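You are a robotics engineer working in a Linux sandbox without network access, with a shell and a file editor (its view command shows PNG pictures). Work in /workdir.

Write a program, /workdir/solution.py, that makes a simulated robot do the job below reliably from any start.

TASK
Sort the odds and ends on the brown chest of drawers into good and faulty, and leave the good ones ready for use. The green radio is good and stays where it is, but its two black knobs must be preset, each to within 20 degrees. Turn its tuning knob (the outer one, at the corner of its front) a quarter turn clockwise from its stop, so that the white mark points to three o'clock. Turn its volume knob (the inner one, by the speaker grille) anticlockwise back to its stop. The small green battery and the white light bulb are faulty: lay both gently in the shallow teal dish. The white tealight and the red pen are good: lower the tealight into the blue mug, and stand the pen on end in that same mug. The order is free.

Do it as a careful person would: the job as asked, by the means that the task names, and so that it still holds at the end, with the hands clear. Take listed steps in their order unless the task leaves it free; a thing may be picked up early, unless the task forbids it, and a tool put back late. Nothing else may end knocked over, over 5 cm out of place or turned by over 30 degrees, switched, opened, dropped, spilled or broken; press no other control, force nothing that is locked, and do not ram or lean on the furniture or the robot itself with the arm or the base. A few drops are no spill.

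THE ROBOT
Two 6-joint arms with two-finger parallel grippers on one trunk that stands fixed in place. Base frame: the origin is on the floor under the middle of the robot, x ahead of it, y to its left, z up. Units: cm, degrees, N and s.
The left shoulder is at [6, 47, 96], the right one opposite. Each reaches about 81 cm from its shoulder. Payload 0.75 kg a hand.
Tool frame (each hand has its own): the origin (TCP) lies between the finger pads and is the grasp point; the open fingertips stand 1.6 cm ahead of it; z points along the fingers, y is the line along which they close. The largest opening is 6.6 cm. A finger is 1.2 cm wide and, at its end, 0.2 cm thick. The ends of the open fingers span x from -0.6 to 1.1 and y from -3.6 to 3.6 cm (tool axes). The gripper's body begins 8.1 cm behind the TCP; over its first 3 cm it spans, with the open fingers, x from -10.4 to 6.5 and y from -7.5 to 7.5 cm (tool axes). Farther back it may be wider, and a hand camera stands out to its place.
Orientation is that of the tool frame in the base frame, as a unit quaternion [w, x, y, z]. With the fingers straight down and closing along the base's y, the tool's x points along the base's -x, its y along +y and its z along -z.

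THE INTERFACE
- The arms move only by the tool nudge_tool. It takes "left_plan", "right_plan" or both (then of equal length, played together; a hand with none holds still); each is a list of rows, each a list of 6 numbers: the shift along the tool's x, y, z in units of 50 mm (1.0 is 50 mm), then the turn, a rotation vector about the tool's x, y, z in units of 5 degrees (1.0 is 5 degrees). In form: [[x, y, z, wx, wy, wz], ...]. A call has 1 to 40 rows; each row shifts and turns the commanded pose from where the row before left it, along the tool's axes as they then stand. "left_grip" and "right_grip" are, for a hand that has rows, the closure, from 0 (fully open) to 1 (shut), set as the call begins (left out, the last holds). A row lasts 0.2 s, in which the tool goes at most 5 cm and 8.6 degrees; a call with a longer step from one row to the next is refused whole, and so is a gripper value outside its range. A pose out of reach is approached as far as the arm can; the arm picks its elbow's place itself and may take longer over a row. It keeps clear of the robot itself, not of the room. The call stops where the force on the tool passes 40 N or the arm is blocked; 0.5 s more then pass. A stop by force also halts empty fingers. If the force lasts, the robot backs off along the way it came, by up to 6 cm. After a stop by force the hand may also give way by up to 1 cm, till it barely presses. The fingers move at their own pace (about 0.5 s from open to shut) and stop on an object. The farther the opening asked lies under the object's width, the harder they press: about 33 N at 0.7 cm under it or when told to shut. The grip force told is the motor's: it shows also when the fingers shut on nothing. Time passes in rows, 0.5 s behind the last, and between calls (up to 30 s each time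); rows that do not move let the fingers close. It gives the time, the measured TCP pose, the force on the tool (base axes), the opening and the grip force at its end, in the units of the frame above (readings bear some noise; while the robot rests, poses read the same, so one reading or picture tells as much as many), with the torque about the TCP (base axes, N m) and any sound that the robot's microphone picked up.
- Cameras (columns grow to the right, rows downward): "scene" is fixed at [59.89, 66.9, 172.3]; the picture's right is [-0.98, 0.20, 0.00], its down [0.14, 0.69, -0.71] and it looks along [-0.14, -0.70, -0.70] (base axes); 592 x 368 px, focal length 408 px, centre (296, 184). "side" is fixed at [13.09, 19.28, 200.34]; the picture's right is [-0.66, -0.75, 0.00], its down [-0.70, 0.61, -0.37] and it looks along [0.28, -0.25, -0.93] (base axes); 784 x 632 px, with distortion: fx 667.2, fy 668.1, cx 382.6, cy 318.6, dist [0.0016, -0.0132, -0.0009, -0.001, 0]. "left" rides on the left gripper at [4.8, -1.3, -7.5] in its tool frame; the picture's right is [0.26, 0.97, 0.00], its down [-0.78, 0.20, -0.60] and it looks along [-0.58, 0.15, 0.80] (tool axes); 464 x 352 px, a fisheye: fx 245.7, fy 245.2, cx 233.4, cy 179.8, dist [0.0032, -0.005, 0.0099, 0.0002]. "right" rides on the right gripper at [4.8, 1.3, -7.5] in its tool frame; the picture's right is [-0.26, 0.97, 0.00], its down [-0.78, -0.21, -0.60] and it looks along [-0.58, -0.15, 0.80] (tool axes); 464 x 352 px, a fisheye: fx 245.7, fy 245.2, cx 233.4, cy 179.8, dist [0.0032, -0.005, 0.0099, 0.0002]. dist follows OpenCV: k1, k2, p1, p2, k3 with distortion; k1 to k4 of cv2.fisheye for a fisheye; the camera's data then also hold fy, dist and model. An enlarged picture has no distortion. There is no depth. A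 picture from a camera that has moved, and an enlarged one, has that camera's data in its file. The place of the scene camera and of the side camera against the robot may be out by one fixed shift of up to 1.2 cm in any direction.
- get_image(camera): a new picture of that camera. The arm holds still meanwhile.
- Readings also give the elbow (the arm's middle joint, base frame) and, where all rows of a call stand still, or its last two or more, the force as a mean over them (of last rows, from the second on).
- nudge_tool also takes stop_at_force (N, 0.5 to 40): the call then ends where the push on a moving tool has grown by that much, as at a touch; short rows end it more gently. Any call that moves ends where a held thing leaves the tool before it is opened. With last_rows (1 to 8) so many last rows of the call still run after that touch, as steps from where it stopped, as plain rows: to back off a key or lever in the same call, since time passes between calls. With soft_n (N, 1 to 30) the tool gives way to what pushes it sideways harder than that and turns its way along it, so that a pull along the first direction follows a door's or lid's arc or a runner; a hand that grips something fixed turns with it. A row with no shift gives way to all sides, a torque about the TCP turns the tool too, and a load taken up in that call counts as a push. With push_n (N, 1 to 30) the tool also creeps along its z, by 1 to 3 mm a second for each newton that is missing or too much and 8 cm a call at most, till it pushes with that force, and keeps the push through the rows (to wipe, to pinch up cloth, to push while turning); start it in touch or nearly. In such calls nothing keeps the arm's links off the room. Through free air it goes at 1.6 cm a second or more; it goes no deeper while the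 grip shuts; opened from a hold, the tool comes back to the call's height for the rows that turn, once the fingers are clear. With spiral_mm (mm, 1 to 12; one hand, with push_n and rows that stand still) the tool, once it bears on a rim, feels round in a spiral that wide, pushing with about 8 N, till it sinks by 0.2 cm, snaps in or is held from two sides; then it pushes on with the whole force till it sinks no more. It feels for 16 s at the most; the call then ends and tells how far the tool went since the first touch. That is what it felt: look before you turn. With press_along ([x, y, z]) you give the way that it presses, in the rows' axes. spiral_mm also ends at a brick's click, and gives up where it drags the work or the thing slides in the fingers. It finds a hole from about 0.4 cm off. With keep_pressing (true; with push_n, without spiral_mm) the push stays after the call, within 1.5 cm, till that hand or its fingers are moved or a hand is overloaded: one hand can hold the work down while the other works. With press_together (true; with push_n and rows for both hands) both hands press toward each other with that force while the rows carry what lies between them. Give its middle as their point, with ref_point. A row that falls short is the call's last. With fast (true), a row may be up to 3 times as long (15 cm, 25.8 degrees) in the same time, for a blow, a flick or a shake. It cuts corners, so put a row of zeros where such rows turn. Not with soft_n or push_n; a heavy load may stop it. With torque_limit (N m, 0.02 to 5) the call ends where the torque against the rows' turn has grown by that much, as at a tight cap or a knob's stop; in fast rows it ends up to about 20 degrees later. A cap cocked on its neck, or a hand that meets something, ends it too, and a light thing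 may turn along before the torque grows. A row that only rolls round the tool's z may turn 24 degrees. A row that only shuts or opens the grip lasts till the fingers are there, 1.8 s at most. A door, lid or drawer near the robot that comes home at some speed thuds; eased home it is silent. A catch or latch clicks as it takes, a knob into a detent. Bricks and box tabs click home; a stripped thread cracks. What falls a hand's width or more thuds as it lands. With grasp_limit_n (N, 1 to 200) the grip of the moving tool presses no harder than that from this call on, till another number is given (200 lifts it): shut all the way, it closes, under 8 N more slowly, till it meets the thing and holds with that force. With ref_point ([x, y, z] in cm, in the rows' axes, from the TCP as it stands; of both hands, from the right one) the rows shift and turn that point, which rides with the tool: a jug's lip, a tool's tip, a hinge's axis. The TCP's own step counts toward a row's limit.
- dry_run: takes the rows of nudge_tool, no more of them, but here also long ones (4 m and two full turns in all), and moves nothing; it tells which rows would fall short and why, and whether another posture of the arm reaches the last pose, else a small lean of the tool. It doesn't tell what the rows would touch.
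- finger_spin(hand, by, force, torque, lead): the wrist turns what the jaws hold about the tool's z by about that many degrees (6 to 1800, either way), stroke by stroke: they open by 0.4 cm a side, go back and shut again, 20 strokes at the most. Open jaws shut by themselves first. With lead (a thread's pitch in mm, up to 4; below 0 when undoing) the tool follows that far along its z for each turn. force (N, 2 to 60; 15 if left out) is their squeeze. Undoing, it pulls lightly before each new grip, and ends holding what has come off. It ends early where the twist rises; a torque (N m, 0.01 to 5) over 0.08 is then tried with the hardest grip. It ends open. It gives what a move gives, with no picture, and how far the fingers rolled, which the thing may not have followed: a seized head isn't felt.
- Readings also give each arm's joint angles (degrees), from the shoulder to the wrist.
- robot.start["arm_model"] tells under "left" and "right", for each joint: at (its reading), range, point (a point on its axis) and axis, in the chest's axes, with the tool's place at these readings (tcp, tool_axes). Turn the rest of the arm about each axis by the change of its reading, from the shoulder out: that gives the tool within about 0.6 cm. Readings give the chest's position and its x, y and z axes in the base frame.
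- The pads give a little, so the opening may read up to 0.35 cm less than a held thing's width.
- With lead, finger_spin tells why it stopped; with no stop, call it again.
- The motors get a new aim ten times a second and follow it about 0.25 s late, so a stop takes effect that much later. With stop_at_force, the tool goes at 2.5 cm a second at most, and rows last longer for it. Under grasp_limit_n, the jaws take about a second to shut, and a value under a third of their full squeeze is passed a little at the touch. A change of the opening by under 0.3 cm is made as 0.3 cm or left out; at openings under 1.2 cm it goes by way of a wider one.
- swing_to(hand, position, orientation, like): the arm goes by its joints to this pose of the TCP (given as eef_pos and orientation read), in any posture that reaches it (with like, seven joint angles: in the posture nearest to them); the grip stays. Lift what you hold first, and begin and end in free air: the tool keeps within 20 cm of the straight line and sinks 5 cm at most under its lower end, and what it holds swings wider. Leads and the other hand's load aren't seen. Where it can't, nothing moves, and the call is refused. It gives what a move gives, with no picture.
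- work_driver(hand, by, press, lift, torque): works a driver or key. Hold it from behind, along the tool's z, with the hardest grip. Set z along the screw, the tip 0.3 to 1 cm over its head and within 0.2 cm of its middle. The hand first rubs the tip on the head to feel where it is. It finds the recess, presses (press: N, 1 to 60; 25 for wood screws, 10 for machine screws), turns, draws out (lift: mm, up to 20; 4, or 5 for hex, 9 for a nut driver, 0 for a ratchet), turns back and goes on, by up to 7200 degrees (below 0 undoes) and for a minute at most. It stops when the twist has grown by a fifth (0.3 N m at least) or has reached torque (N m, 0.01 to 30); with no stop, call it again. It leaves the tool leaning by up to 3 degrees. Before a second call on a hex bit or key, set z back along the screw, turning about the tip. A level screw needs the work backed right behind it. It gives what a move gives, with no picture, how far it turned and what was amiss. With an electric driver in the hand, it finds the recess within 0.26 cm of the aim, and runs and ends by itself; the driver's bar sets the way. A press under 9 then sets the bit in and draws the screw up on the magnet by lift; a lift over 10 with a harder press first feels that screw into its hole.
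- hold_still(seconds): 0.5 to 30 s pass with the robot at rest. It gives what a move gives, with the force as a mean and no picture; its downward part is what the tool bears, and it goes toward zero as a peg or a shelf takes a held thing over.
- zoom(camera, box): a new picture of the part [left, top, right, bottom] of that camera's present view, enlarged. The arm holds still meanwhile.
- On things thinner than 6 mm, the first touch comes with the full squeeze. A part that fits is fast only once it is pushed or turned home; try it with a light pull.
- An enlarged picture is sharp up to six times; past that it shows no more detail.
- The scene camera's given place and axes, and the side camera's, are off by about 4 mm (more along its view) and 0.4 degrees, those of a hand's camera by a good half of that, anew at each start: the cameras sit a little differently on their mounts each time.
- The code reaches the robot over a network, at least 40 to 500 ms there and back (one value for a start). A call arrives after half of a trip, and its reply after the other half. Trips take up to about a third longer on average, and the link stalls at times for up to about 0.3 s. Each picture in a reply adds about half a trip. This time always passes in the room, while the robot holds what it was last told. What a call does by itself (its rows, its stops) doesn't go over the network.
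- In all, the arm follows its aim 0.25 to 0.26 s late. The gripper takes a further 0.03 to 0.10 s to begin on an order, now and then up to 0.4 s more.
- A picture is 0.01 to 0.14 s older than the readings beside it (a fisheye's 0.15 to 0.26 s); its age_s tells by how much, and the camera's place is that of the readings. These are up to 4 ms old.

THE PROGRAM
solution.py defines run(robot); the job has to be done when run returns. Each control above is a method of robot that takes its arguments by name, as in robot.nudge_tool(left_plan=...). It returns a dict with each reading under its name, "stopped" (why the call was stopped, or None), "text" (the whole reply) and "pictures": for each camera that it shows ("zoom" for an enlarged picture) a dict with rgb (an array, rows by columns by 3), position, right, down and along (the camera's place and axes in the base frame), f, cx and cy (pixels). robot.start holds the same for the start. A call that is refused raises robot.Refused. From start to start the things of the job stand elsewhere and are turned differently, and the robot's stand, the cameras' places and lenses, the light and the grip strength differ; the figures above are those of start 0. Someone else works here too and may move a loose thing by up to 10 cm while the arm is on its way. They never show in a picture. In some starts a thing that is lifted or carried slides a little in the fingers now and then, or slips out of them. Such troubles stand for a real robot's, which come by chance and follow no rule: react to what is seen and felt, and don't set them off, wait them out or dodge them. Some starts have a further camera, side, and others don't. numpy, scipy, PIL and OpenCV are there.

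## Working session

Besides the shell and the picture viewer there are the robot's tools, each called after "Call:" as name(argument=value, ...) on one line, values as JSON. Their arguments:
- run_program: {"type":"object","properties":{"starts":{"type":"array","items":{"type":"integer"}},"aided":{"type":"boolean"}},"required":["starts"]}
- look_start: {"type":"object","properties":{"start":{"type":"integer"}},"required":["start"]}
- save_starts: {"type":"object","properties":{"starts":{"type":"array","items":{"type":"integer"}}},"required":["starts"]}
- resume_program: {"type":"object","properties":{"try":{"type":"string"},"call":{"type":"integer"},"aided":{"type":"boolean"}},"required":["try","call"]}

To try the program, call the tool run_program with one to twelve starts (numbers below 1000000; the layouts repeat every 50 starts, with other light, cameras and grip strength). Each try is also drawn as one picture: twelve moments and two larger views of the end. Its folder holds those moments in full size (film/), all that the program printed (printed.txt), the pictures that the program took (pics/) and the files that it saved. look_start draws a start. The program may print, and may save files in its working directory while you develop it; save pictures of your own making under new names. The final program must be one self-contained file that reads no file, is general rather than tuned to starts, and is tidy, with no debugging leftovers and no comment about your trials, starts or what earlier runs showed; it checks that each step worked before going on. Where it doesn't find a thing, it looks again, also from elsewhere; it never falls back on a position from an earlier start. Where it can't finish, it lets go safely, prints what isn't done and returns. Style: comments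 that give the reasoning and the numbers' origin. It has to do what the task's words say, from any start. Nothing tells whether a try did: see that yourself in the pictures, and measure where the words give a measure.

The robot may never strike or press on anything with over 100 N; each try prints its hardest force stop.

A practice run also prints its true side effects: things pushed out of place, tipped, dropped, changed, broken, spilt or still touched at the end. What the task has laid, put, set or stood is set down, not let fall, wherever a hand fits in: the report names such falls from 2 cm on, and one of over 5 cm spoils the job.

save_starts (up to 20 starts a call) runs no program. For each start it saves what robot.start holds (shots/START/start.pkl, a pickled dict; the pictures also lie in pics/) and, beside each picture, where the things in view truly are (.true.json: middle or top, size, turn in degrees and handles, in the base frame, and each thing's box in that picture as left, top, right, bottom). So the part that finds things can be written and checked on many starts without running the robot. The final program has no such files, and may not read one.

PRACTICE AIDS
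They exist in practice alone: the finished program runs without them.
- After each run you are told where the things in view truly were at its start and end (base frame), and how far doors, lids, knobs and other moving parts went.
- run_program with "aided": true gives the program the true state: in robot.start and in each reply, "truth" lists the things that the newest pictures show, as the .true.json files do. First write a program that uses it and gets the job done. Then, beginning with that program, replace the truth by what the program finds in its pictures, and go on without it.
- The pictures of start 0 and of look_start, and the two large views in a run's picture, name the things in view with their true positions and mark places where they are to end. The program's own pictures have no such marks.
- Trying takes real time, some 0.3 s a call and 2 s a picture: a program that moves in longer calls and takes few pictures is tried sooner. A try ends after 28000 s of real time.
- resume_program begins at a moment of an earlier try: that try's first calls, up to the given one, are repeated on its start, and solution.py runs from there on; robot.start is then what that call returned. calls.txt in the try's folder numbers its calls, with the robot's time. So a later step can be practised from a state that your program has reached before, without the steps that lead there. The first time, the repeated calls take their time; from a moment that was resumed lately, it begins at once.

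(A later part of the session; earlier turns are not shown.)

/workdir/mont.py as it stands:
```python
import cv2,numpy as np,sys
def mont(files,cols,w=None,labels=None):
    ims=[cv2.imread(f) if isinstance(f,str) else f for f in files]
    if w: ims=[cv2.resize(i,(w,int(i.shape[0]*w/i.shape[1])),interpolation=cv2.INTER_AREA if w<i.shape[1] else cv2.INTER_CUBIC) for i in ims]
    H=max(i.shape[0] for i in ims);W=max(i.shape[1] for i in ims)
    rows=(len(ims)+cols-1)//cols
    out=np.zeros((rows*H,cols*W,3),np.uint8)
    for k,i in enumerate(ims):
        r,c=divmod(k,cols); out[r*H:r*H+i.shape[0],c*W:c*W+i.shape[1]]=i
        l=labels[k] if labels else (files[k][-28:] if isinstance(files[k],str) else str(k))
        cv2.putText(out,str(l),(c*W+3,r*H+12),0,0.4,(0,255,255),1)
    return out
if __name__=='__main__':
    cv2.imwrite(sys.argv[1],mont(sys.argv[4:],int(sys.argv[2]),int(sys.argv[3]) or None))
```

```bash
cd /workdir && cat src/a_head.py src/b_things.py src/c_kin.py; cat tp1.py
```

```text
"""Sort the odds and ends on the chest of drawers and preset the radio's knobs.

Things are found by their colour and measured by fitting their outlines. One
Kalman filter holds their places together with the errors of the arms' readings
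and of the cameras, so every picture also calibrates the robot. Grasps and
routes are searched against simple solids of the things and of the hand. Each
step is checked by sight or by the grip's opening and repeated if it failed.

Units are cm, degrees and N; poses are 4 x 4 matrices in the base frame.
"""
from collections import namedtuple
from functools import lru_cache
from itertools import product

import cv2
import numpy as np

# -------------------------------------------------------------------- geometry

UP = np.array([0.0, 0.0, 1.0])
DOWN = np.diag([-1.0, 1.0, -1.0])   # tool axes with the fingers straight down


def rot(vector):
    """Rotation matrix of a rotation vector."""
    return cv2.Rodrigues(np.radians(np.asarray(vector, float)))[0]


def rotvec(matrix):
    return np.degrees(cv2.Rodrigues(np.ascontiguousarray(matrix))[0][:, 0])


def rot_x(angle):
    return rot([angle, 0, 0])


def rot_y(angle):
    return rot([0, angle, 0])


def rot_z(angle):
    return rot([0, 0, angle])


def heading(angle):
    return rot_z(angle)[:, 0]


def bearing(vector):
    return np.degrees(np.arctan2(vector[1], vector[0]))


def length(vectors):
    return np.linalg.norm(vectors, axis=-1)


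def unit(vectors):
    return vectors / (length(vectors)[..., None] + 1e-9)


def frame(position, axes=np.eye(3)):
    pose = np.eye(4)
    pose[:3, :3], pose[:3, 3] = axes, position
    return pose


def origin(pose):
    return pose[:3, 3]


def invert(pose):
    return frame(-origin(pose) @ pose[:3, :3], pose[:3, :3].T)


def apply(pose, points):
    return np.asarray(points) @ pose[:3, :3].T + origin(pose)


def shifted(pose, shift):
    return frame(origin(pose) + shift, pose[:3, :3])


def nudged(pose, change):
    """The pose shifted by change[:3] and turned about its origin by change[3:]."""
    return frame(origin(pose) + change[:3], rot(change[3:]) @ pose[:3, :3])


def difference(pose, base):
    """The change that nudges base into pose."""
    return np.concatenate([origin(pose) - origin(base), rotvec(pose[:3, :3] @ base[:3, :3].T)])


def apart(pose, other):
    """Distance between two poses; a turn counts by what it moves a point 9 cm away."""
    return length(difference(pose, other) * [1, 1, 1, 0.15, 0.15, 0.15])


def line(start, end, step=1.0):
    """Poses from start to end, at most step cm and 3 * step degrees apart."""
    change = difference(end, start)
    count = 1 + int(max(length(change[:3]), length(change[3:]) / 3) / step)
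    return [nudged(start, change * (k + 1) / count) for k in range(count)]


def block(xs, ys, zs):
    return np.array(list(product(xs, ys, zs)), float)


def lathe(axis, profile, centre=(0, 0, 0), count=48):
    """Points on a solid of revolution; profile lists (place along the axis, radius)."""
    axis = np.array(axis, float)
    across = unit(np.cross(axis, [0.1, 0.9, 0.4]))
    angles = np.linspace(0, 2 * np.pi, count, endpoint=False)[:, None]
    ring = np.cos(angles) * across + np.sin(angles) * np.cross(axis, across)
    return np.concatenate([centre + axis * s + ring * r for s, r in profile])


def arc(radius, first, last, count):
    """Profile of a ball between two latitudes."""
    angles = np.radians(np.linspace(first, last, count))
    return list(zip(radius * np.sin(angles), radius * np.cos(angles)))


# ------------------------------------------------------------------ the things
# Sizes were measured by fitting outlines to the hand cameras' pictures. A
# thing's origin lies on what it stands on, its x axis along its length.

TABLE = 86.0                            # height of the chest's top
TEALIGHT_R, TEALIGHT_H = 1.88, 1.5
BATTERY_R = 0.7
PEN_R, PEN_TIP, PEN_BUTTON = 0.5, 9.25, -4.95   # ends, from the red barrel's middle
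GLOBE_R, BULB_MIDDLE = 2.9, -2.3        # the bulb's origin is under its globe
BULB_AXIS = rot_y(-13)[:, 0]            # it rests on its cap, 13 degrees off level
MUG_R, MUG_BORE, MUG_FLAT, MUG_H, MUG_FLOOR = 3.95, 3.5, 3.2, 9.5, 0.7
DISH_R, DISH_H, DISH_FLOOR = 7.2, 3.1, 0.6
KNOB_R, KNOB_LENGTH, MARK_HEIGHT = 1.28, 1.45, 1.82
# The radio's origin is under the middle of its front; its x axis points into it.
KNOBS = {"tuning": np.array([0, -9.9, 5.6]), "volume": np.array([0, -5.2, 5.6])}

# parts: convex pieces as (points, the tone that sets them off, outline samples);
# level, area: height and size (cm2) of the thing's patch of colour;
# turns: the headings to try for it (None: the long axis of that patch);
# match: share of its outline that must lie on edges for it to count as found.
Look = namedtuple("Look", "parts level area turns match")

RADIO_BODY = (block((1.7, 6.7), (-11.07, 11.07), (2.95, 13.57))[:, None]
              + lathe(UP, arc(1.8, -90, 90, 7), count=12)).reshape(-1, 3)
RADIO_PARTS = [(RADIO_BODY, "green", 90),
               (block([-0.1], (-10.88, -4.28), (9.94, 13.05)), "black", 40),    # display
               (block([-0.1], (-1.97, 11.09), (2.95, 13.55)), "black", 50)]       # grille
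RADIO_PARTS += [(lathe([-1, 0, 0], [(0, KNOB_R), (KNOB_LENGTH, KNOB_R)], pivot), "black", 36)
                for pivot in KNOBS.values()]
BULB_PROFILE = [(-5.13, 1.5), (-1.16, 2.92), (3.02, 0)] + arc(GLOBE_R, -10, 75, 10)

# Big things come first: they fix the camera's pose for the small ones.
LOOKS = {
    "radio": Look(RADIO_PARTS, 9.0, 330, (-12, 0, 12), 0.66),
    "dish": Look([(lathe(UP, [(0, 5.2), (1, 6.6), (2.9, DISH_R)]), "teal", 80)],
                 2.2, 170, [0], 0.7),
    "mug": Look([(lathe(UP, [(0, 3.45), (1, 3.72), (9.3, 4.05)]), "blue", 50),
                 (lathe(UP, [(MUG_H, 3.86)]), "white", 60)], 5.0, 35, [0], 0.64),
    "coaster": Look([(lathe(UP, [(0, 4.96), (0.6, 4.96)]), "cork", 50)], 0.5, 80, [0], 0.8),
    "bulb": Look([(lathe(BULB_AXIS, BULB_PROFILE, UP * GLOBE_R), "white", 60)],
                 2.7, 42, range(0, 360, 30), 0.76),
    "tealight": Look([(lathe(UP, [(TEALIGHT_H, TEALIGHT_R)]), "white", 40)],
                     TEALIGHT_H, 11, [0], 0.88),
    "pen": Look([(lathe([1, 0, 0], [(-4, 0.35), (-3.5, PEN_R), (4, PEN_R)], UP * PEN_R),
                  "red", 60)], PEN_R, 8, None, 0.76),
    "battery": Look([(lathe([1, 0, 0], [(-1.95, BATTERY_R), (1.95, BATTERY_R)], UP * BATTERY_R),
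                      "green", 40)], BATTERY_R, 6, None, 0.68),
}

# Solids to keep clear of: a box between two corners, padded all round. A
# "round" one is given in (radius, 0, height), which makes it a disc or a ring.
Solid = namedtuple("Solid", "low high pad round", defaults=(0.0, False))

SOLIDS = {
    "radio": [Solid((1.5, -11.4, 1.5), (7.1, 11.4, 13.9), 1.5),
              Solid((3.3, -10, 15), (7.5, 10, 19.2))],              # handle and aerial
    "dish": [Solid((6.7, 0, 0), (DISH_R, 0, DISH_H), round=True)],
    "mug": [Solid((MUG_BORE, 0, 0), (MUG_R, 0, MUG_H), round=True),
            Solid((4.4, -0.3, 2.2), (7.2, 0.3, 8.3), 0.5)],         # handle
    "coaster": [Solid((0, 0, 0), (5, 0, 0.6), round=True)],
    "bulb": [Solid((-0.8, 0, GLOBE_R), (0, 0, GLOBE_R), GLOBE_R),
             Solid((-6, 0, 1.4), (-3, 0, 1.9), 1.6)],
    "tealight": [Solid((0, 0, 0), (TEALIGHT_R, 0, TEALIGHT_H), round=True)],
    "pen": [Solid((PEN_BUTTON + PEN_R, 0, PEN_R), (PEN_TIP - PEN_R, 0, PEN_R), PEN_R)],
    "battery": [Solid((-2.3, 0, BATTERY_R), (2.3, 0, BATTERY_R), BATTERY_R)],
}
WALL = Solid((16, -200, -100), (50, 200, 200))      # behind the radio, in its frame
# The lower cabinet to the right of the chest, with a lid over what stands on it.
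NEXT_DOOR = Solid((-8, -200, -100), (50, -58, 18))
FULL_MUG = Solid((0, 0, 0), (MUG_R, 0, MUG_H + 0.6), round=True)    # with room for a load to slide
PEN_IN_MUG = Solid((0, 0, MUG_H), (6, 0, 14.5), round=True)     # whichever way it leans

# A point on the axis of each thing that gets carried, and that axis.
AXES = {"battery": (UP * BATTERY_R, heading(0)), "bulb": (UP * GLOBE_R, BULB_AXIS),
        "tealight": (UP, UP), "pen": (UP * PEN_R, heading(0))}
# Points on its surface.
SKINS = {
    "battery": lathe([1, 0, 0], [(s, BATTERY_R) for s in (-2.9, -1, 1, 2.9)], UP * BATTERY_R, 6),
    "bulb": lathe(BULB_AXIS, [(-7.3, 1.2), (-5.1, 1.5), (-3.2, 2.2)] + arc(GLOBE_R, -25, 80, 5),
                  UP * GLOBE_R, 10),
    "tealight": lathe(UP, [(0, TEALIGHT_R), (TEALIGHT_H, TEALIGHT_R)], count=10),
    "pen": lathe([1, 0, 0], [(s, 0.4) for s in np.linspace(PEN_BUTTON, PEN_TIP, 15)], UP * PEN_R, 4),
}


def solid_distance(solids, pose, points):
    """Distance of each point from the solids at that pose; below 0 inside."""
    local = (points - origin(pose)) @ pose[:3, :3]
    nearest = np.full(local.shape[:-1], np.inf)
    for solid in solids:
        at = local
        if solid.round:
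            at = local * [0, 0, 1] + length(local[..., :2])[..., None] * [1, 0, 0]
        beyond = np.maximum(solid.low - at, at - solid.high)
        nearest = np.minimum(nearest, length(np.maximum(beyond, 0)) - solid.pad)
    return nearest


# ------------------------------------------------------------ the robot's shape
# Lengths and ranges are those of robot.start["arm_model"]. The joints are
# waist, shoulder, elbow, forearm roll, wrist bend and wrist spin.

HANDS = ("left", "right")
SHOULDERS = {"left": np.array([6.0, 47.0, 96.0]), "right": np.array([6.0, -47.0, 96.0])}
UPPER_ARM, CRANK, FOREARM, WRIST_TO_TCP = 30.585, 11.23, 30.0, 20.0
# The ranges keep a few degrees from the stops, and well away from a straight
# elbow (11) or wrist (0), where small moves of the tool need large ones of joints.
JOINT_LOW = np.array([-120, -95, 33, -165, 14, -168])
JOINT_HIGH = np.array([120, 64, 165, 165, 121, 168])
OPEN, FINGERTIP = 6.6, 1.6
PAD_TIP = np.array([0.25, 0, FINGERTIP])    # where the pads' middle line ends


def forward(hand, joints):
    """Pose of the tool at these joint angles."""
    waist = rot_z(joints[0])
    forearm = waist @ rot_y(joints[1] + joints[2])
    axes = forearm @ rot_z(joints[3]) @ rot_y(joints[4]) @ rot_z(joints[5])
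    elbow = SHOULDERS[hand] + UPPER_ARM * (waist @ rot_y(joints[1] + CRANK))[:, 2]
    return frame(elbow + FOREARM * forearm[:, 2] + WRIST_TO_TCP * axes[:, 2], axes)


def wrist_of(pose):
    return origin(pose) - WRIST_TO_TCP * pose[:3, 2]


def reach_to(hand, wrist):
    """The first three joints, elbow up; out of reach the elbow comes out straight."""
    span = wrist - SHOULDERS[hand]
    cosine = (span @ span - UPPER_ARM ** 2 - FOREARM ** 2) / (2 * UPPER_ARM * FOREARM)
    fold = np.arccos(np.clip(cosine, -1, 1))
    pitch = (np.arctan2(length(span[:2]), span[2])
             - np.arctan2(FOREARM * np.sin(fold), UPPER_ARM + FOREARM * np.cos(fold)))
    return bearing(span), np.degrees(pitch) - CRANK, np.degrees(fold) + CRANK


def inverse(hand, pose):
    """Joint angles for a pose of the tool."""
    waist, shoulder, elbow = reach_to(hand, wrist_of(pose))
    rest = (rot_z(waist) @ rot_y(shoulder + elbow)).T @ pose[:3, :3]
    bend = np.degrees(np.arccos(np.clip(rest[2, 2], -1, 1)))
    return np.array([waist, shoulder, elbow, bearing(rest[:, 2]), bend,
                     bearing((-rest[2, 0], rest[2, 1]))])


def within_range(joints):
    return bool(np.all((JOINT_LOW <= joints) & (joints <= JOINT_HIGH)))


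def strain(joints):
    """Cost of a posture: near 0 when easy, 1 and more near a limit, infinite beyond."""
    if not within_range(joints):
        return np.inf
    _, _, elbow, roll, bend, spin = joints
    excess = [(52 - elbow) / 12, (32 - bend) / 12, (bend - 108) / 12,
              (abs(roll) - 60) / 90, (abs(spin) - 60) / 110]
    return np.sum(np.maximum(excess, 0) ** 2)


def aim(turn, lean, roll=0.0):
    """Tool axes: the fingers lean from straight down toward the heading turn.

    They close level and square to that heading, unless rolled about it.
    """
    return rot_z(turn) @ rot_x(roll) @ rot_y(-lean) @ DOWN


def backed(pose, distance):
    """The pose drawn back along the fingers."""
    return shifted(pose, -distance * pose[:3, 2])


def finger(side, width, depths):
    """Edge points of a finger at these depths behind its tip (tool axes).

    Its outline in the hand cameras is that of a pyramid, 1.0 x 0.2 cm at the
    tip and 3.2 x 1.6 cm at a depth of 4 cm.
    """
    points = []
    for depth in depths:
        xs = np.linspace(max(-0.19 - 0.345 * depth, -3.0), min(0.78 + 0.2 * depth, 2.2), 3)
        ys = np.minimum([0.09 * depth, 0.19 + 0.44 * depth], [0.5, 2.8])
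        points.append(block(xs, side * (width / 2 + ys), [FINGERTIP - depth]))
    return np.concatenate(points)


def fingers(width, depths):
    return np.concatenate([finger(side, width, depths) for side in (1, -1)])


HAND_BODY = np.concatenate([
    block((-3, 0, 3), np.linspace(-7.5, 7.5, 9), (-8.1, -11.3)),            # the fingers' rail
    block((-10.8, -8.4, -6), (-2.2, 0, 2.2), (-9, -11.5, -14)),             # housing on its back
    block((3.5, 6.5), (-2.8, 0, 2.8), (-7.3, -9.7))])                       # hand camera


def hull(width, load=()):
    """Points of the hand and what it holds (tool axes), and the room each needs.

    The tips are placed to about 0.2 cm, and a degree's error adds to that
    farther back. The wrist is a row of balls of radius 3.5 cm.
    """
    tips = fingers(width, (0, 0.7, 1.4, 2.1, 2.8, 3.8, 5, 6.5, 8.2))
    points = [tips, HAND_BODY, block([0], [0], (-13, -16.5, -20)), np.reshape(load, (-1, 3))]
    rooms = [0.15 + 0.04 * (FINGERTIP - tips[:, 2]), 0.6, 4.1, 0.1]
    return np.concatenate(points), np.concatenate(
        [np.broadcast_to(room, len(part)) for room, part in zip(rooms, points)])


exec(open('dev.py').read())
def world_of(s):
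    T=shot_truth(s);w=World()
    for n,t in T.items():
        w.mean[w.slots[n]]=t;w.known.add(n)
        if n=='mug':w.handle_votes[int(round(t[2]/10))%36]=1
    return w
def desc(w,n,p):
    if not p:return n+' NONE'
    t=w.pose(n)@p.grasp;q=w.joints(p.hand,t);z=t[:3,2]
    return '%s %s %.1f lean %.0f roll %.0f q%s'%(n[:4],p.hand[0],p.cost,np.degrees(np.arccos(-z[2])),np.degrees(np.arcsin(t[2,1])),q[2:].round().astype(int))
if __name__=='__main__':
  for s in map(int,sys.argv[1:]):
    w=world_of(s);o=[];t0=time.time()
    if len(w.known)<7:print(s,w.known);continue
    for n in('battery','bulb','tealight','k','pen'):
        if n=='k':
            for k,a in(('tuning',45),('volume',-45)):
                st=plan_stroke(w,k,a,None);o.append('%s %s'%(k[:3],st.cost<99 and (round(float(st.cost),1),st.hand[0],st.pitch,int(st.first),int(st.last))))
            continue
        p=plan_transfer(w,n,GOALS[n]);o.append(desc(w,n,p))
        if n=='battery' and p:
            pl=best_placing(Room(w,[n]),p.hand,n,invert(p.grasp),'dish');w.put(n,pl.rest@invert(p.grasp))
        else:w.known.discard(n)
    print(s,'%.0fs'%(time.time()-t0),' | '.join(o),flush=True)
```

```bash
cd /workdir && cat src/e_world.py src/f_arm.py
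```

```text
# ------------------------------------------------------- what is known, and how well

# The hands lie up to 2 cm and 9 degrees from where they are read. Most of that
# acts like fixed offsets of the six joints (largest at the wrist) and of the
# arm's foot. About 0.3 cm and 1 degree remain, which change with the posture.
ARM_SPREAD = [1, 2, 2, 4, 4, 4] + [0.6] * 3
POSTURE_SPREAD = [0.3] * 3 + [1.0] * 3
CAMERA_SPREAD = [0.8] * 3 + [0.4] * 3   # the fixed cameras, from their data sheet
NEW_SPREAD = [6, 6, 40]                 # a thing just found: x, y, heading


class World:
    """Kalman filter over the things' places and the errors of arms and cameras."""

    def __init__(self):
        spreads = {hand: ARM_SPREAD + POSTURE_SPREAD for hand in HANDS}
        spreads.update(scene=CAMERA_SPREAD, side=CAMERA_SPREAD)
        spreads.update({name: NEW_SPREAD for name in LOOKS})
        ends = np.cumsum([len(spread) for spread in spreads.values()])
        self.slots = {key: np.arange(end - len(spreads[key]), end) for key, end in zip(spreads, ends)}
        self.mean = np.zeros(ends[-1])
        self.covariance = np.diag(np.concatenate(list(spreads.values())) ** 2.0)
        self.looked_from = {hand: np.eye(4) for hand in HANDS}
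        self.known = set()      # things whose place on the chest is known
        self.missing = set()    # those that a hand camera didn't find there
        self.taken = set()      # things in a hand or in the mug, which aren't searched for
        self.fallen = set()     # things that slipped, and so may lean on another
        self.pen_stands = False
        self.handle_votes = np.zeros(36)
        self.tip_votes = 0.0
        self.tealight_offset = np.zeros(3)      # from the mug's middle, once it is in

    # -- poses

    def pose(self, name, state=None):
        x, y, turn = (self.mean if state is None else state)[self.slots[name]]
        if name == "mug":
            turn = 10.0 * self.handle_votes.argmax()
        level = DISH_FLOOR if name != "dish" and self.in_dish((x, y)) else 0.0
        return frame((x, y, TABLE + level), rot_z(turn))

    def place(self, name):
        return origin(self.pose(name))

    def found(self, name):
        return name in self.known - self.missing

    def in_dish(self, point):
        return "dish" in self.known and length(point[:2] - self.mean[self.slots["dish"]][:2]) < DISH_R - 0.7

    def posture_share(self, hand, pose):
        """How much of the posture's error at the last look still holds at this pose."""
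        change = difference(pose, self.looked_from[hand])
        return np.exp(-(length(change[:3]) / 16) ** 2 - (length(change[3:]) / 40) ** 2)

    def tool(self, hand, joints, state=None):
        """True pose of the tool when the joints read so."""
        errors = (self.mean if state is None else state)[self.slots[hand]]
        pose = shifted(forward(hand, joints + errors[:6]), errors[6:9])
        return nudged(pose, self.posture_share(hand, pose) * errors[9:])

    def joints(self, hand, pose):
        """What the joints must read for the tool to be truly at this pose."""
        errors = self.mean[self.slots[hand]]
        pose = nudged(pose, -self.posture_share(hand, pose) * errors[9:])
        return inverse(hand, shifted(pose, -errors[6:9])) - errors[:6]

    def camera(self, camera, view, state=None):
        """True pose of the camera that took this picture."""
        if camera in HANDS:
            return self.tool(camera, view.joints, state) @ view.mount
        return nudged(view.given, (self.mean if state is None else state)[self.slots[camera]])

    def hidden(self, view, points, name):
        """Which points lie behind another thing, seen from the camera."""
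        rays = points[:, None] + unit(origin(view.pose) - points)[:, None] * np.arange(0.8, 24, 0.6)[:, None]
        rays[length(rays - points[:, None]) > length(origin(view.pose) - points)[:, None]] = 0
        behind = np.zeros(len(points), bool)
        for other in self.known & {"radio", "mug", "bulb", "dish"} - {name}:
            behind |= (solid_distance(SOLIDS[other], self.pose(other), rays) < 0.25).any(1)
        return behind

    # -- changes

    def loosen(self, name, shift, turn):
        """Allow for the thing having moved by about that much."""
        slot = self.slots[name]
        self.covariance[slot, slot] += np.square([shift, shift, turn])

    def put(self, name, pose):
        """Expect a thing where it was let go."""
        place = (*origin(pose)[:2], bearing(pose[:, 0]))
        self.mean, self.covariance = self.afresh(name, place, [1.2, 1.2, 12])
        self.taken.discard(name)
        self.known.add(name)

    def lose(self, name, pose):
        """Note where a thing got away, to search from there."""
        self.put(name, pose)
        self.loosen(name, 2.0, 30)
        self.missing.add(name)
        self.fallen.add(name)

    def take(self, name):
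        self.known.discard(name)
        self.taken.add(name)

    def afresh(self, name, place, spread):
        """Mean and covariance with all that was known of this thing replaced."""
        mean, covariance, slot = self.mean.copy(), self.covariance.copy(), self.slots[name]
        mean[slot] = place
        covariance[slot] = covariance[:, slot] = 0
        covariance[slot, slot] = np.square(spread)
        return mean, covariance

    def change_posture(self, hand, joints):
        """Let the posture's error fade by how far the hand went since its last look."""
        pose, slot = self.tool(hand, joints), self.slots[hand][9:]
        share = min(self.posture_share(hand, pose), 0.99)
        self.mean[slot] *= share
        self.covariance[slot] *= share
        self.covariance[:, slot] *= share
        self.covariance[slot, slot] += (1 - share ** 2) * np.square(POSTURE_SPREAD)
        self.looked_from[hand] = pose

    # -- pictures

    def absorb(self, camera, view):
        """Find the things in a picture and learn from them; returns those seen."""
        if camera in HANDS:
            self.change_posture(camera, view.joints)
        seen = set()
        for name in LOOKS:
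            view.pose = self.camera(camera, view)
            if name not in self.taken and self.sight(camera, view, name):
                seen.add(name)
        view.pose = self.camera(camera, view)
        if "mug" in seen:
            self.vote_on_handle(view)
        if "pen" in seen:
            self.vote_on_tip(view)
        return seen

    def sight(self, camera, view, name):
        """Look for a thing where it was and, unless it is plainly there, elsewhere."""
        best, to_beat = None, LOOKS[name].match
        if name in self.known:
            self.loosen(name, 0.03, 0.2)
            guess = self.expect(camera, view, name, self.mean, self.covariance)
            radius = min(2.5 * np.sqrt(np.linalg.eigvalsh(guess.spread[:3, :3])[-1]), 6)
            start = snap(view, guess.parts, guess.pose, guess.spread, radius)[1]
            fit = self.measure(view, name, guess, start)
            if fit.shown > 0.3 and fit.match > 0.55 and fit.surprise < 22:
                best, to_beat = (guess, fit), max(to_beat, fit.match + 0.17)
            elif fit.shown > 0.6 and camera in HANDS and self.seen_from_above(view, name):
                self.missing.add(name)
        if to_beat < 1:
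            for guess, fit in self.search(camera, view, name):
                if fit.match > to_beat:
                    best, to_beat = (guess, fit), fit.match
        if best is None:
            return False
        guess, fit = best
        if name == "pen" and guess.mean is not self.mean:
            self.tip_votes = 0.0
        gain = guess.covariance @ guess.jacobian.T @ np.linalg.inv(guess.spread)
        self.mean = guess.mean + gain @ difference(fit.pose, guess.pose)
        covariance = guess.covariance - gain @ (guess.spread - fit.covariance) @ gain.T
        self.covariance = (covariance + covariance.T) / 2
        self.known.add(name)
        self.missing.discard(name)
        return True

    def seen_from_above(self, view, name):
        """From lower down a thing may stand against the white wall, which spoils its outline."""
        top = self.place(name) + LOOKS[name].parts[0][0][:, 2].max() * UP
        return unit(origin(view.pose) - top)[2] > 0.6

    def search(self, camera, view, name):
        """Fit the thing to the most promising patches of its colour; yields sound fits.

        A thing is moved by 10 cm at most, so patches farther off count only
        once it has been missed.
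        """
        look, starts = LOOKS[name], []
        middle = look.parts[0][0].mean(0) * [1, 1, 0]
        for x, y, long_axis in find_patches(view, name):
            patch = np.array([x, y, TABLE + look.level])
            if self.found(name) and length(patch - self.place(name)) > 17:
                continue
            if name != "radio" and self.hidden(view, patch[None], name)[0]:
                continue
            if heading(long_axis) @ self.pose(name)[:3, 0] < 0:     # most likely it still points as it did
                long_axis += 180
            for turn in look.turns or [long_axis]:
                place = patch - rot_z(turn) @ middle
                guess = self.expect(camera, view, name, *self.afresh(name, (*place[:2], turn), NEW_SPREAD))
                radius = 7 if name in ("radio", "mug", "dish") else 2
                starts.append((*snap(view, guess.parts, guess.pose, guess.spread, radius), guess))
        for _, start, guess in sorted(starts, key=lambda start: -start[0])[:3]:
            fit = self.measure(view, name, guess, start)
            # Wood must show round a low thing, and more of it round a small one, which is easier to mistake.
            wood = view.brown_share(view.rims(guess.parts, fit.pose)[0]) > (0.6 if look.area < 20 else 0.3)
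            on_chest = wood or name in ("radio", "mug") or self.in_dish(origin(fit.pose))
            if fit.shown > 0.6 and fit.surprise < 14 and fit.contrast > 17 and on_chest:
                yield guess, fit

    def measure(self, view, name, guess, start):
        return fit_outline(view, guess.parts, guess.pose, guess.spread, start,
                           lambda points: self.hidden(view, points, name))

    def expect(self, camera, view, name, mean, covariance):
        """Where the thing should appear under this belief, and how far off that may be."""
        pose = self.pose(name, mean)
        jacobian = np.zeros((6, len(mean)))
        jacobian[[0, 1, 5], self.slots[name]] = 1
        for index in self.slots[camera]:
            state = mean.copy()
            state[index] += 0.1
            apparent = view.pose @ invert(self.camera(camera, view, state)) @ pose
            jacobian[:, index] = difference(apparent, pose) / 0.1
        # Each sighting errs by itself: blur changes a thing's size and so its
        # distance by 2 %, and its place by 0.6 pixels; the shapes are good to 0.5 mm.
        ray, blur = origin(pose) - origin(view.pose), 0.05 + 0.6 / view.scale(origin(pose))
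        noise = np.diag(np.square([blur, blur, blur, 1.5, 1.5, 0.7]))
        noise[:3, :3] += np.outer(ray, ray) * 0.02 ** 2
        if name in self.fallen:     # a tealight on the pen stands 1 cm high and 25 degrees aslant
            noise += np.diag(np.square([0, 0, 0.5, 12, 12, 0]))
        parts = LOOKS[name].parts
        if name == "radio" and unit(ray) @ pose[:3, 0] < 0.3:
            parts = parts[:1]       # its front is seen edge on
        return Guess(mean, covariance, parts, pose, jacobian, jacobian @ covariance @ jacobian.T + noise)

    def vote_on_handle(self, view):
        """The mug's handle is where blue shows beside its body."""
        loop = np.array([[5, 0, 8.1], [6.3, 0, 7.7], [7.1, 0, 6.5], [7, 0, 5], [6.1, 0, 3.5], [5, 0, 2.7]])
        place = self.place("mug")
        points = np.array([apply(frame(place, rot_z(turn)), loop) for turn in range(0, 360, 10)])
        body = np.float32(view.rims(LOOKS["mug"].parts, frame(place))[0].pixels)
        beside = [[cv2.pointPolygonTest(body, tuple(pixel), True) < -2 for pixel in row]
                  for row in view.project(points)]
        blue = np.nan_to_num(np.clip(view.read("blue", points) / 15, -1, 1))
        self.handle_votes = 0.8 * self.handle_votes + (blue * beside).sum(1)

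    def vote_on_tip(self, view):
        """The pen's tip is at the end where the black grip follows the barrel."""
        along = np.linspace(4.8, 7, 8)[:, None]
        ends = [view.read("cork", apply(self.pose("pen"), sign * along * [1, 0, 0] + UP * PEN_R))
                for sign in (1, -1)]
        beside = [view.read("cork", apply(self.pose("pen"), sign * along * [1, 0, 0] + [0, 1.8, 0]))
                  for sign in (1, -1)]
        darker = np.nan_to_num(np.clip(1 - np.divide(ends, np.maximum(beside, 1)), -0.1, 0.6) - 0.2)
        self.tip_votes += (darker[0] - darker[1]).mean() * view.scale(self.place("pen"))
        if self.tip_votes < 0:
            self.mean[self.slots["pen"][2]] += 180
            self.tip_votes *= -1


# A belief about the world, with the thing's pose under it, the derivative of
# that pose as the camera would see it, and its covariance.
Guess = namedtuple("Guess", "mean covariance parts pose jacobian spread")


def read_mark(view, world, knob):
    """Where a knob's white mark points, in degrees clockwise from 12 o'clock."""
    pose = world.pose("radio") @ frame(KNOBS[knob])
    parts = [(lathe([-1, 0, 0], [(0, KNOB_R), (KNOB_LENGTH, KNOB_R)]), "black", 48)]
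    spread = np.diag(np.square([0.1, 0.3, 0.3, 0.5, 0.5, 0.5]))
    fit = fit_outline(view, parts, pose, spread, pose, lambda points: points[:, 2] < TABLE)
    angles = np.arange(0, 360, 3)
    spokes = np.array([rot_x(angle) @ UP for angle in angles])[:, None] * np.linspace(0.55, 1.05, 6)[:, None]
    white = np.nan_to_num(view.read("white", apply(fit.pose, spokes - [MARK_HEIGHT, 0, 0]))).mean(1)
    peak = np.maximum(white - (white.max() + np.median(white)) / 2, 0)
    if fit.match < 0.5 or white.max() < np.median(white) + 12 or np.count_nonzero(peak) > 15:
        raise Trouble(f"the {knob} knob's mark can't be made out")
    return np.degrees(np.angle(peak @ np.exp(1j * np.radians(angles))))


def tealight_in_mug(view, world):
    """Whether the tealight lies in the mug; if so, its offset from the middle is noted.

    Little light gets down there, but its top is still brighter than the floor
    round it, by a step of about 20 in the dark tone.
    """
    offsets = block(np.arange(-1.6, 1.7, 0.1), np.arange(-1.6, 1.7, 0.1), [0])
    offsets = offsets[length(offsets) < 1.65]
    ring = lathe(UP, [(0, 1)], count=36)
    middles = (world.place("mug") + (MUG_FLOOR + TEALIGHT_H) * UP + offsets)[:, None]
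    inner, outer = middles + ring * (TEALIGHT_R - 0.15), middles + ring * (TEALIGHT_R + 0.2)
    steps = np.clip(view.read("dark", outer) - view.read("dark", inner), -15, 25)
    steps[~through_rim(view, world, outer, -0.2)] = np.nan
    scores = np.nansum(steps, 1) / np.maximum(np.isfinite(steps).sum(1), len(ring) / 2)
    if scores.max() > 6:
        world.tealight_offset = offsets[scores.argmax()]
    return scores.max() > 6


def pen_in_mug(view, world):
    """Whether the pen's barrel, which is far redder than wood, fills 0.5 cm2 of the mug's opening."""
    cells = np.arange(-MUG_BORE, MUG_BORE, 0.1)
    points = block(cells, cells, [MUG_H])
    points = world.place("mug") + points[length(points[:, :2]) < MUG_BORE]
    return np.sum(view.read("redness", points) > 1.55) * 0.1 ** 2 > 0.5


def through_rim(view, world, points, margin):
    """Which of these points in the mug can be seen through its opening."""
    rim, rays = world.place("mug") + MUG_H * UP, origin(view.pose) - points
    crossings = points + rays * ((rim - points)[..., 2:] / rays[..., 2:])
    return length(crossings - rim) < MUG_BORE + margin
# ---------------------------------------------------------------- moving an arm

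class Trouble(Exception):
    """A step didn't work; the job looks again and starts that part anew."""


# The joints stick, so each comes to rest short of its command. These are the
# measured readings less the commands (degrees) after moving down and after
# moving up. The shoulder's grow with the wrist's reach beyond 45 cm.
LAG = np.array([[0.05, 1.7, 0.6, 0.2, 0.25, 0.1], [-0.05, -0.7, -0.3, 0.0, -0.25, -0.15]])
SHOULDER_LAG_PER_CM = np.array([0.051, 0.016])
STRETCHED = 55      # under this elbow angle, friction reads as 30 N and more at the tool


def read_pose(reply, hand):
    w, *axis = reply[hand + "_orientation"]
    turn = unit(np.array(axis)) * 2 * np.degrees(np.arctan2(length(axis), w))
    return frame(reply[hand + "_eef_pos"], rot(turn))


class Arm:
    """One arm: moves to true poses by commanding ahead of the joints' lag."""

    def __init__(self, robot, world, hand):
        self.robot, self.world, self.hand = robot, world, hand
        self.command = read_pose(robot.start, hand)
        self.joints = inverse(hand, self.command)
        self.width, self.squeeze = robot.start[hand + "_width"], 0.0
        self.bears = False          # whether the tool or its load presses down on something
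        self.way = np.ones(6)       # how each joint last went: -1 or 1
        self.lags = LAG.copy()      # kept up to date from each move
        self.held = None            # name of the thing in the hand
        self.grip = None            # its pose in tool axes
        self.given_mount = invert(self.command) @ camera_pose(robot.start["pictures"][hand])
        self.mount = self.given_mount
        self.mount_covariance = np.diag(np.square([0.23] * 3 + [0.23] * 3))

    @property
    def pose(self):
        return self.world.tool(self.hand, self.joints)

    def hull(self, width=None):
        load = apply(self.grip, SKINS[self.held]) if self.held else ()
        return hull(self.width if width is None else width, load)

    def both_lags(self, joints):
        reach = length((wrist_of(forward(self.hand, joints)) - SHOULDERS[self.hand])[:2])
        return self.lags + np.outer(SHOULDER_LAG_PER_CM, np.eye(6)[1]) * (reach - 45)

    def lag(self, joints):
        """How far the joints will rest from their command, going the way they go now."""
        return np.where(self.way < 0, *self.both_lags(joints))

    def follow(self, path, free=True, **options):
        """Run through these joint angles and check that the arm and its load got there.

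        The lag is learnt only from free moves, not where the tool bears on something.
        """
        start = self.joints
        for _ in range(5):
            before, stopped = self.pose, self.play(path, **options)
            if self.held and self.width < GRIPS[self.held].widths[0]:
                raise Trouble(f"the {self.held} slipped out of the hand")
            # At full stretch the joints' friction alone can read as 40 N.
            # Unlike an obstacle it lets the arm get on, so the move is taken up again.
            by_force = stopped and "force" in stopped
            if not (by_force and self.joints[2] < STRETCHED and apart(self.pose, before) > 0.15):
                break
            path = path[length(np.subtract(path, self.joints)).argmin():]
        if stopped:
            raise Trouble(f"the {self.hand} arm was stopped: {stopped}")
        if free and not self.bears:
            self.learn_lag(self.joints - start)

    def play(self, path, **options):
        """Command these joint angles, a row or so for each; returns why that was stopped."""
        furthest, commands = self.joints, [self.command]
        for joints in path:
            self.way = np.where((joints - furthest) * self.way < -0.12, -self.way, self.way)  # 1 mm
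            furthest = np.where((joints - furthest) * self.way > 0, joints, furthest)
            commands += line(commands[-1], forward(self.hand, joints - self.lag(joints)), 2.7)
        commands.append(commands[-1])
        for first in range(0, len(commands) - 1, 40):
            stopped = self.send(commands[first:first + 41], **options)
            if stopped:
                return stopped
        return None

    def learn_lag(self, travel):
        """Take over most of what the last move showed; the rest is noise."""
        excess = self.joints - inverse(self.hand, self.command) - self.lag(self.joints)
        # A joint that hasn't moved tells only that it needs a harder push.
        excess = np.clip(excess, -1.5, 1.5) * ((np.abs(travel) > 0.2) | (excess * self.way < 0))
        # A new posture changes the load, which shifts the lag for the other way too.
        other = 0.4 * min(np.abs(travel).max() / 20, 1)
        self.lags += excess * np.where([self.way < 0, self.way > 0], 0.75, other)

    def send(self, commands, grip=None, **options):
        """One call of nudge_tool along these commanded poses; returns why it was stopped."""
        steps = [invert(before) @ after for before, after in zip(commands, commands[1:])]
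        options[self.hand + "_plan"] = [
            (np.concatenate([origin(step), rotvec(step[:3, :3])]) / 5).tolist() for step in steps]
        if grip is not None:
            options[self.hand + "_grip"] = float(np.clip(1 - grip / OPEN, 0, 1))
        reply = self.robot.nudge_tool(**options)
        read = read_pose(reply, self.hand)
        self.joints = inverse(self.hand, read)
        self.width, self.squeeze = reply[self.hand + "_width"], reply[self.hand + "_grasp_force"]
        self.bears = reply[self.hand + "_ft_force"][2] > 13     # friction alone shows up to 11 N
        if not reply["stopped"]:
            self.command = commands[-1]
        elif "the measured one" in reply["stopped"]:
            self.command = read
        else:       # the command lies as far along the rows as the tool got
            along = [pose for pair in zip(commands, commands[1:]) for pose in line(*pair, 0.2)]
            self.command = min(along, key=lambda pose: apart(pose, read))
        return reply["stopped"]

    def straight(self, goal, step=0.8, **options):
        """Move the tool along a straight line, step cm a row."""
        path = [self.world.joints(self.hand, pose) for pose in line(self.pose, goal, step)]
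        if np.abs(np.diff([self.joints] + path, axis=0)).max() > 30:
            raise Trouble("the wrist would have to flip")
        self.follow(path, **options)

    def settle(self, goal, tolerance=0.2, step=0.8, **options):
        """Move straight to a pose and correct until the fingertips are there."""
        self.straight(goal, step, **options)
        for _ in range(3):
            if self.bears or length(apply(self.pose, PAD_TIP) - apply(goal, PAD_TIP)) < tolerance:
                break
            self.straight(goal, step)

    def touch_down(self, goal):
        """Set the fingertips on what they should just meet at the goal, without leaning on it.

        Aiming 0.3 cm too low makes sure of the touch and presses with a few newtons only.
        """
        self.straight(shifted(goal, -0.3 * UP), 0.3, free=False)
        self.ease()

    def ease(self):
        """Take the pressure off what the tool has run into: command the middle of the lags."""
        self.send([self.command, forward(self.hand, self.joints - self.both_lags(self.joints).mean(0))])

    def set_opening(self, width, force=200):
        """Open or shut the fingers where they are; 200 N lifts the limit on the squeeze."""
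        for _ in range(4):      # under a limit the jaws can take longer than one call
            before = self.width
            stopped = self.send([self.command] * 4, grip=width, grasp_limit_n=force)
            if abs(self.width - width) < 0.15 or (abs(self.width - before) < 0.05 and not stopped):
                break

    def view(self, picture):
        """The hand camera's picture with the fingers and their load blanked out."""
        view = View(picture)
        self.joints = view.joints = inverse(self.hand, view.given @ invert(self.given_mount))
        view.pose = self.mount
        if self.width > OPEN - 0.1:
            self.calibrate_mount(view)
        view.pose = view.mount = self.mount
        for side in (1, -1):
            view.cover(finger(side, self.width, (0, 4, 9)))
        if self.held:
            self.measure_grip(view)
            view.cover(apply(self.grip, SKINS[self.held]))
        return view

    def measure_grip(self, view):
        """Follow the held thing by sight: it may slide along the pads and pivot between them."""
        parts, lever = LOOKS[self.held].parts, np.eye(6)
        lever[:3, 3:] = np.radians(np.cross(np.eye(3), origin(self.grip) - PAD_TIP)).T
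        # The tealight's straight wall hardly pivots, and in shadow that wall can pass for its top.
        pivot, to_beat = (5, 0.8) if self.held == "tealight" else (20, 0.7)
        expected = self.grip
        for slide in (0.5, 1.25):   # a long slide counts only if it fits far better than a short one
            spread = lever @ np.diag(np.square([slide, 0.1, slide, 2, pivot * slide, 2])) @ lever.T
            start = snap(view, parts, expected, spread, 1.6 * slide)[1]
            fit = fit_outline(view, parts, expected, spread, start, lambda points: points[:, 2] < -4)
            if fit.shown > 0.25 and fit.match > to_beat and fit.surprise < 22:
                self.grip = fit.pose
            to_beat = max(to_beat, fit.match + 0.25)

    def outline(self):
        """Points round the hand, the forearm and the upper arm, as three convex clouds."""
        elbow = rot_z(self.joints[0]) @ rot_y(self.joints[1] + CRANK) @ UP * UPPER_ARM + SHOULDERS[self.hand]
        ball, pose = lathe(UP, arc(5, -90, 90, 5), count=8), self.pose
        links = [np.concatenate([ball + elbow, ball + end]) for end in (wrist_of(pose), SHOULDERS[self.hand])]
        return [apply(pose, hull(self.width)[0])] + links

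    def calibrate_mount(self, view):
        """Correct the camera's place on the hand by where it sees the fingers."""
        parts = [(finger(side, OPEN, (0, 4)), "dark", 60) for side in (1, -1)]
        spread = self.mount_covariance + np.diag(np.square([0.02] * 6))
        start = snap(view, parts, np.eye(4), spread, 2.5 * np.sqrt(spread[0, 0]))[1]
        fit = fit_outline(view, parts, np.eye(4), spread, start, lambda points: points[:, 2] < -2)
        if fit.match > 0.6 and fit.surprise < 22:
            self.mount, self.mount_covariance = invert(fit.pose) @ self.mount, fit.covariance
```

```bash
cd /workdir && cat dev.py mover.py mv.py; ls shots runs | head -300 | tr '\n' ' '; nproc
```

```text
import pickle,glob,json,time,sys,os
from mont import mont
SRC=''.join(open(f).read() for f in sorted(glob.glob('/workdir/src/*.py')))
open('/tmp/all.py','w').write(SRC)
exec(compile(SRC,'/tmp/all.py','exec'))
np.set_printoptions(suppress=True,linewidth=200,precision=2)
from scipy.spatial.transform import Rotation as Rot
def rpose(r,h):
    q=r[h+'_orientation']; return frame(r[h+'_eef_pos'],Rot.from_quat([q[1],q[2],q[3],q[0]]).as_matrix())
def truths(lst):
    o={}
    for t in lst:
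        n=t['name']
        if n=='mug' and 'top' in t: o['mug']=np.array([*t['top'][:2],t['yaw']]);continue
        if 'centre' not in t: continue
        c=np.array(t['centre']);y=t.get('yaw',0)
        if n=='tealight' or n=='coaster':o[n]=np.r_[c[:2],0]
        if n=='teal dish':o['dish']=np.r_[c[:2],0]
        if n=='aa battery':o['battery']=np.r_[c[:2],y]
        if n=='pen':o['pen']=np.r_[(c-2.15*heading(y))[:2],y]
        if n=='light bulb':o['bulb']=np.r_[(c+2.32*heading(y))[:2],y]
        if n=='mug':o.setdefault('mug',np.r_[(c-1.85*heading(y))[:2],y])
        if 'tuning' in n:o['radio']=np.array([t['pivot'][0],t['pivot'][1]+9.9,0])
    return o
def shot_truth(s):
    return truths([t for f in glob.glob(f'/workdir/shots/{s}/pics/*.true.json') for t in json.load(open(f))['things']])
def overlay(view,w,seen,k=1.5):
    im=np.uint8(np.clip(cv2.merge(view.channels[::-1])*(0.6+.4*view.free[...,None]),0,255));im=cv2.resize(im,None,fx=k,fy=k,interpolation=cv2.INTER_CUBIC)
    for n in w.known:
        P=[r.pixels for r in view.rims(LOOKS[n].parts,w.pose(n))]
        if n=='mug':P.append(view.project(apply(w.pose(n),[[7.5,0,6],[6,0,8],[6,0,3.3]])))
        if n=='pen':P.append(view.project(apply(w.pose(n),[[PEN_TIP,0,.5],[PEN_TIP-.3,0,.5]])))
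        for u in np.concatenate(P):
            if abs(u).max()<5000: cv2.circle(im,tuple(np.int32((u+.5)*k)),1,(0,255,255) if n in seen else (255,0,255),-1)
    return im
def mkview(pic,cam,mounts,width):
    v=View(pic)
    if cam in HANDS:
        v.mount=mounts[cam];tool=v.given@invert(v.mount);v.joints=inverse(cam,tool)
        for s in(1,-1): v.cover(apply(tool,finger(s,width,(0,4,9))))
    return v
def errs(w,T):
    o=[]
    for n in LOOKS:
        if n not in w.known:o.append(n[:4]+' ---');continue
        if n not in T: continue
        e=np.r_[w.place(n)[:2],bearing(w.pose(n)[:,0])]-T[n];e[2]=wrap(e[2]) if n!='battery' else wrap(2*e[2])/2
        o.append('%s %.1f %.1f'%(n[:4],e[0],e[1])+(' %.0f'%e[2] if n in('radio','mug','bulb','pen','battery') else ''))
    return ' | '.join(o)
def wrap(a):return (a+180.)%360-180
exec(open('dev.py').read())
n0=0
for d in sorted(glob.glob('runs/0*')):
    if int(d[5:8])<9 or not os.path.exists(d+'/log.pkl'):continue
    L=pickle.load(open(d+'/log.pkl','rb'));last={};P={};n0+=1
    for i,(n,a,r) in enumerate(L):
        if isinstance(r,str):continue
        Q=dict(P)
        for h in HANDS:
            if h+'_eef_pos' in r:P[h]=(np.array(r[h+'_eef_pos']),r[h+'_grasp_force'])
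        for t in r.get('truth',[]):
            if 'centre' not in t or 'moves' in t or 'radio ' in t['name']:continue
            c=np.array(t['centre']);nm=t['name']
            if nm in last and length(c-last[nm][0])>2.5 and abs(c[2]-last[nm][0][2])<.15 and (c[2]<89 or nm in('mug','radio')):
                o=last[nm][0];h=min(HANDS,key=lambda h:length(P[h][0]-o))
                print(d[5:],last[nm][1],i,nm,(c-o).round(1),'hand dist before %.0f after %.0f'%(length(Q[h][0]-o),length(P[h][0]-o)),'grip',P[h][1],'t',r.get('time_s'))
            last[nm]=(c,i)
print(n0)
# when did things move (truth), and where was the hand
exec(open('dev.py').read())
for run in sys.argv[1:]:
    d=glob.glob(f'runs/{run}*')[0];L=pickle.load(open(d+'/log.pkl','rb'));last={};out=[];P={}
    for i,(n,a,r) in enumerate(L):
        if isinstance(r,str):out.append(f'{i} REFUSED {r[:80]}');continue
        for h in HANDS:
            if h+'_eef_pos' in r:P[h]=(np.array(r[h+'_eef_pos']),r[h+'_grasp_force'])
        heard=[l for l in r.get('text','').split('\n') if l.startswith('heard')]
        if heard and 'click' not in heard[0] or r.get('stopped'):out.append(f'{i} {heard} {r.get("stopped")}')
        for t in r.get('truth',[]):
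            if 'centre' not in t or 'moves' in t or t['name'] in('radio cord',):continue
            c=np.array(t['centre']);nm=t['name']
            if nm in last and length(c-last[nm][0])>.35:
                near=min(HANDS,key=lambda h:length(P[h][0]-last[nm][0]))
                if not(max(P[h][1] for h in HANDS)>5 and nm in('aa battery','light bulb','tealight','pen') and min(length(P[h][0]-c) for h in HANDS)<6):
                    out.append(f'{last[nm][1]}-{i} {nm} {last[nm][0]}+{(c-last[nm][0]).round(1)} tilt {t.get("tilt")} hand {P[near][0].round()}')
            last[nm]=(c,i)
    print(d,*out,sep='\n  ')
runs: 002_start0 003_start0 004_start1 004_start4 004_start7 005_start4 006_start4 007_start4 008_start0 008_start13 008_start18 008_start2 009_start1 009_start3 010_start10 010_start11 010_start12 010_start14 010_start15 010_start16 010_start17 010_start5 010_start6 010_start7 010_start8 010_start9 011_start101 011_start103 011_start107 011_start117 011_start156 011_start158 011_start19 011_start50 011_start52 011_start54 011_start63 011_start68 012_start17 012_start19 012_start52 013_start17 013_start19 013_start202 013_start205 013_start209 013_start210 013_start211 013_start212 013_start214 013_start215 013_start216 013_start218 014_start215 014_start216 014_start265 014_start304 014_start309 014_start314 015_start301 015_start303 015_start306 015_start308 016_start300 016_start302 016_start303 016_start307 016_start310 016_start313 017_start303 017_start305 017_start311 017_start312 017_start317 017_start319 018_start317 018_start319 019_start400 019_start401 019_start402 019_start406 019_start407 019_start408 019_start409 019_start410 020_start403 020_start404 020_start405 020_start413 020_start414 021_start415 022_start20 022_start21 022_start22 022_start23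 022_start24 022_start25 022_start26 022_start27 022_start28 022_start29 023_start27 024_start27 025_start461 025_start462 025_start70 025_start71 025_start72 025_start73 025_start74 025_start75 025_start76 025_start77 025_start78 025_start79 026_start127 026_start403 026_start408 026_start72 026_start75 026_start76 026_start77 026_start79 027_start126 027_start170 027_start401 027_start406 027_start413 027_start414 027_start70 027_start76 028_start30 028_start31 028_start32 028_start33 028_start34 028_start35 028_start36 028_start37 028_start38 028_start39 029_start30 029_start32 029_start37 030_start30 031_start30 032_start30 033_start30  shots: 0 1 10 11 12 13 14 15 16 17 18 19 2 3 4 5 6 7 8 9 2
```

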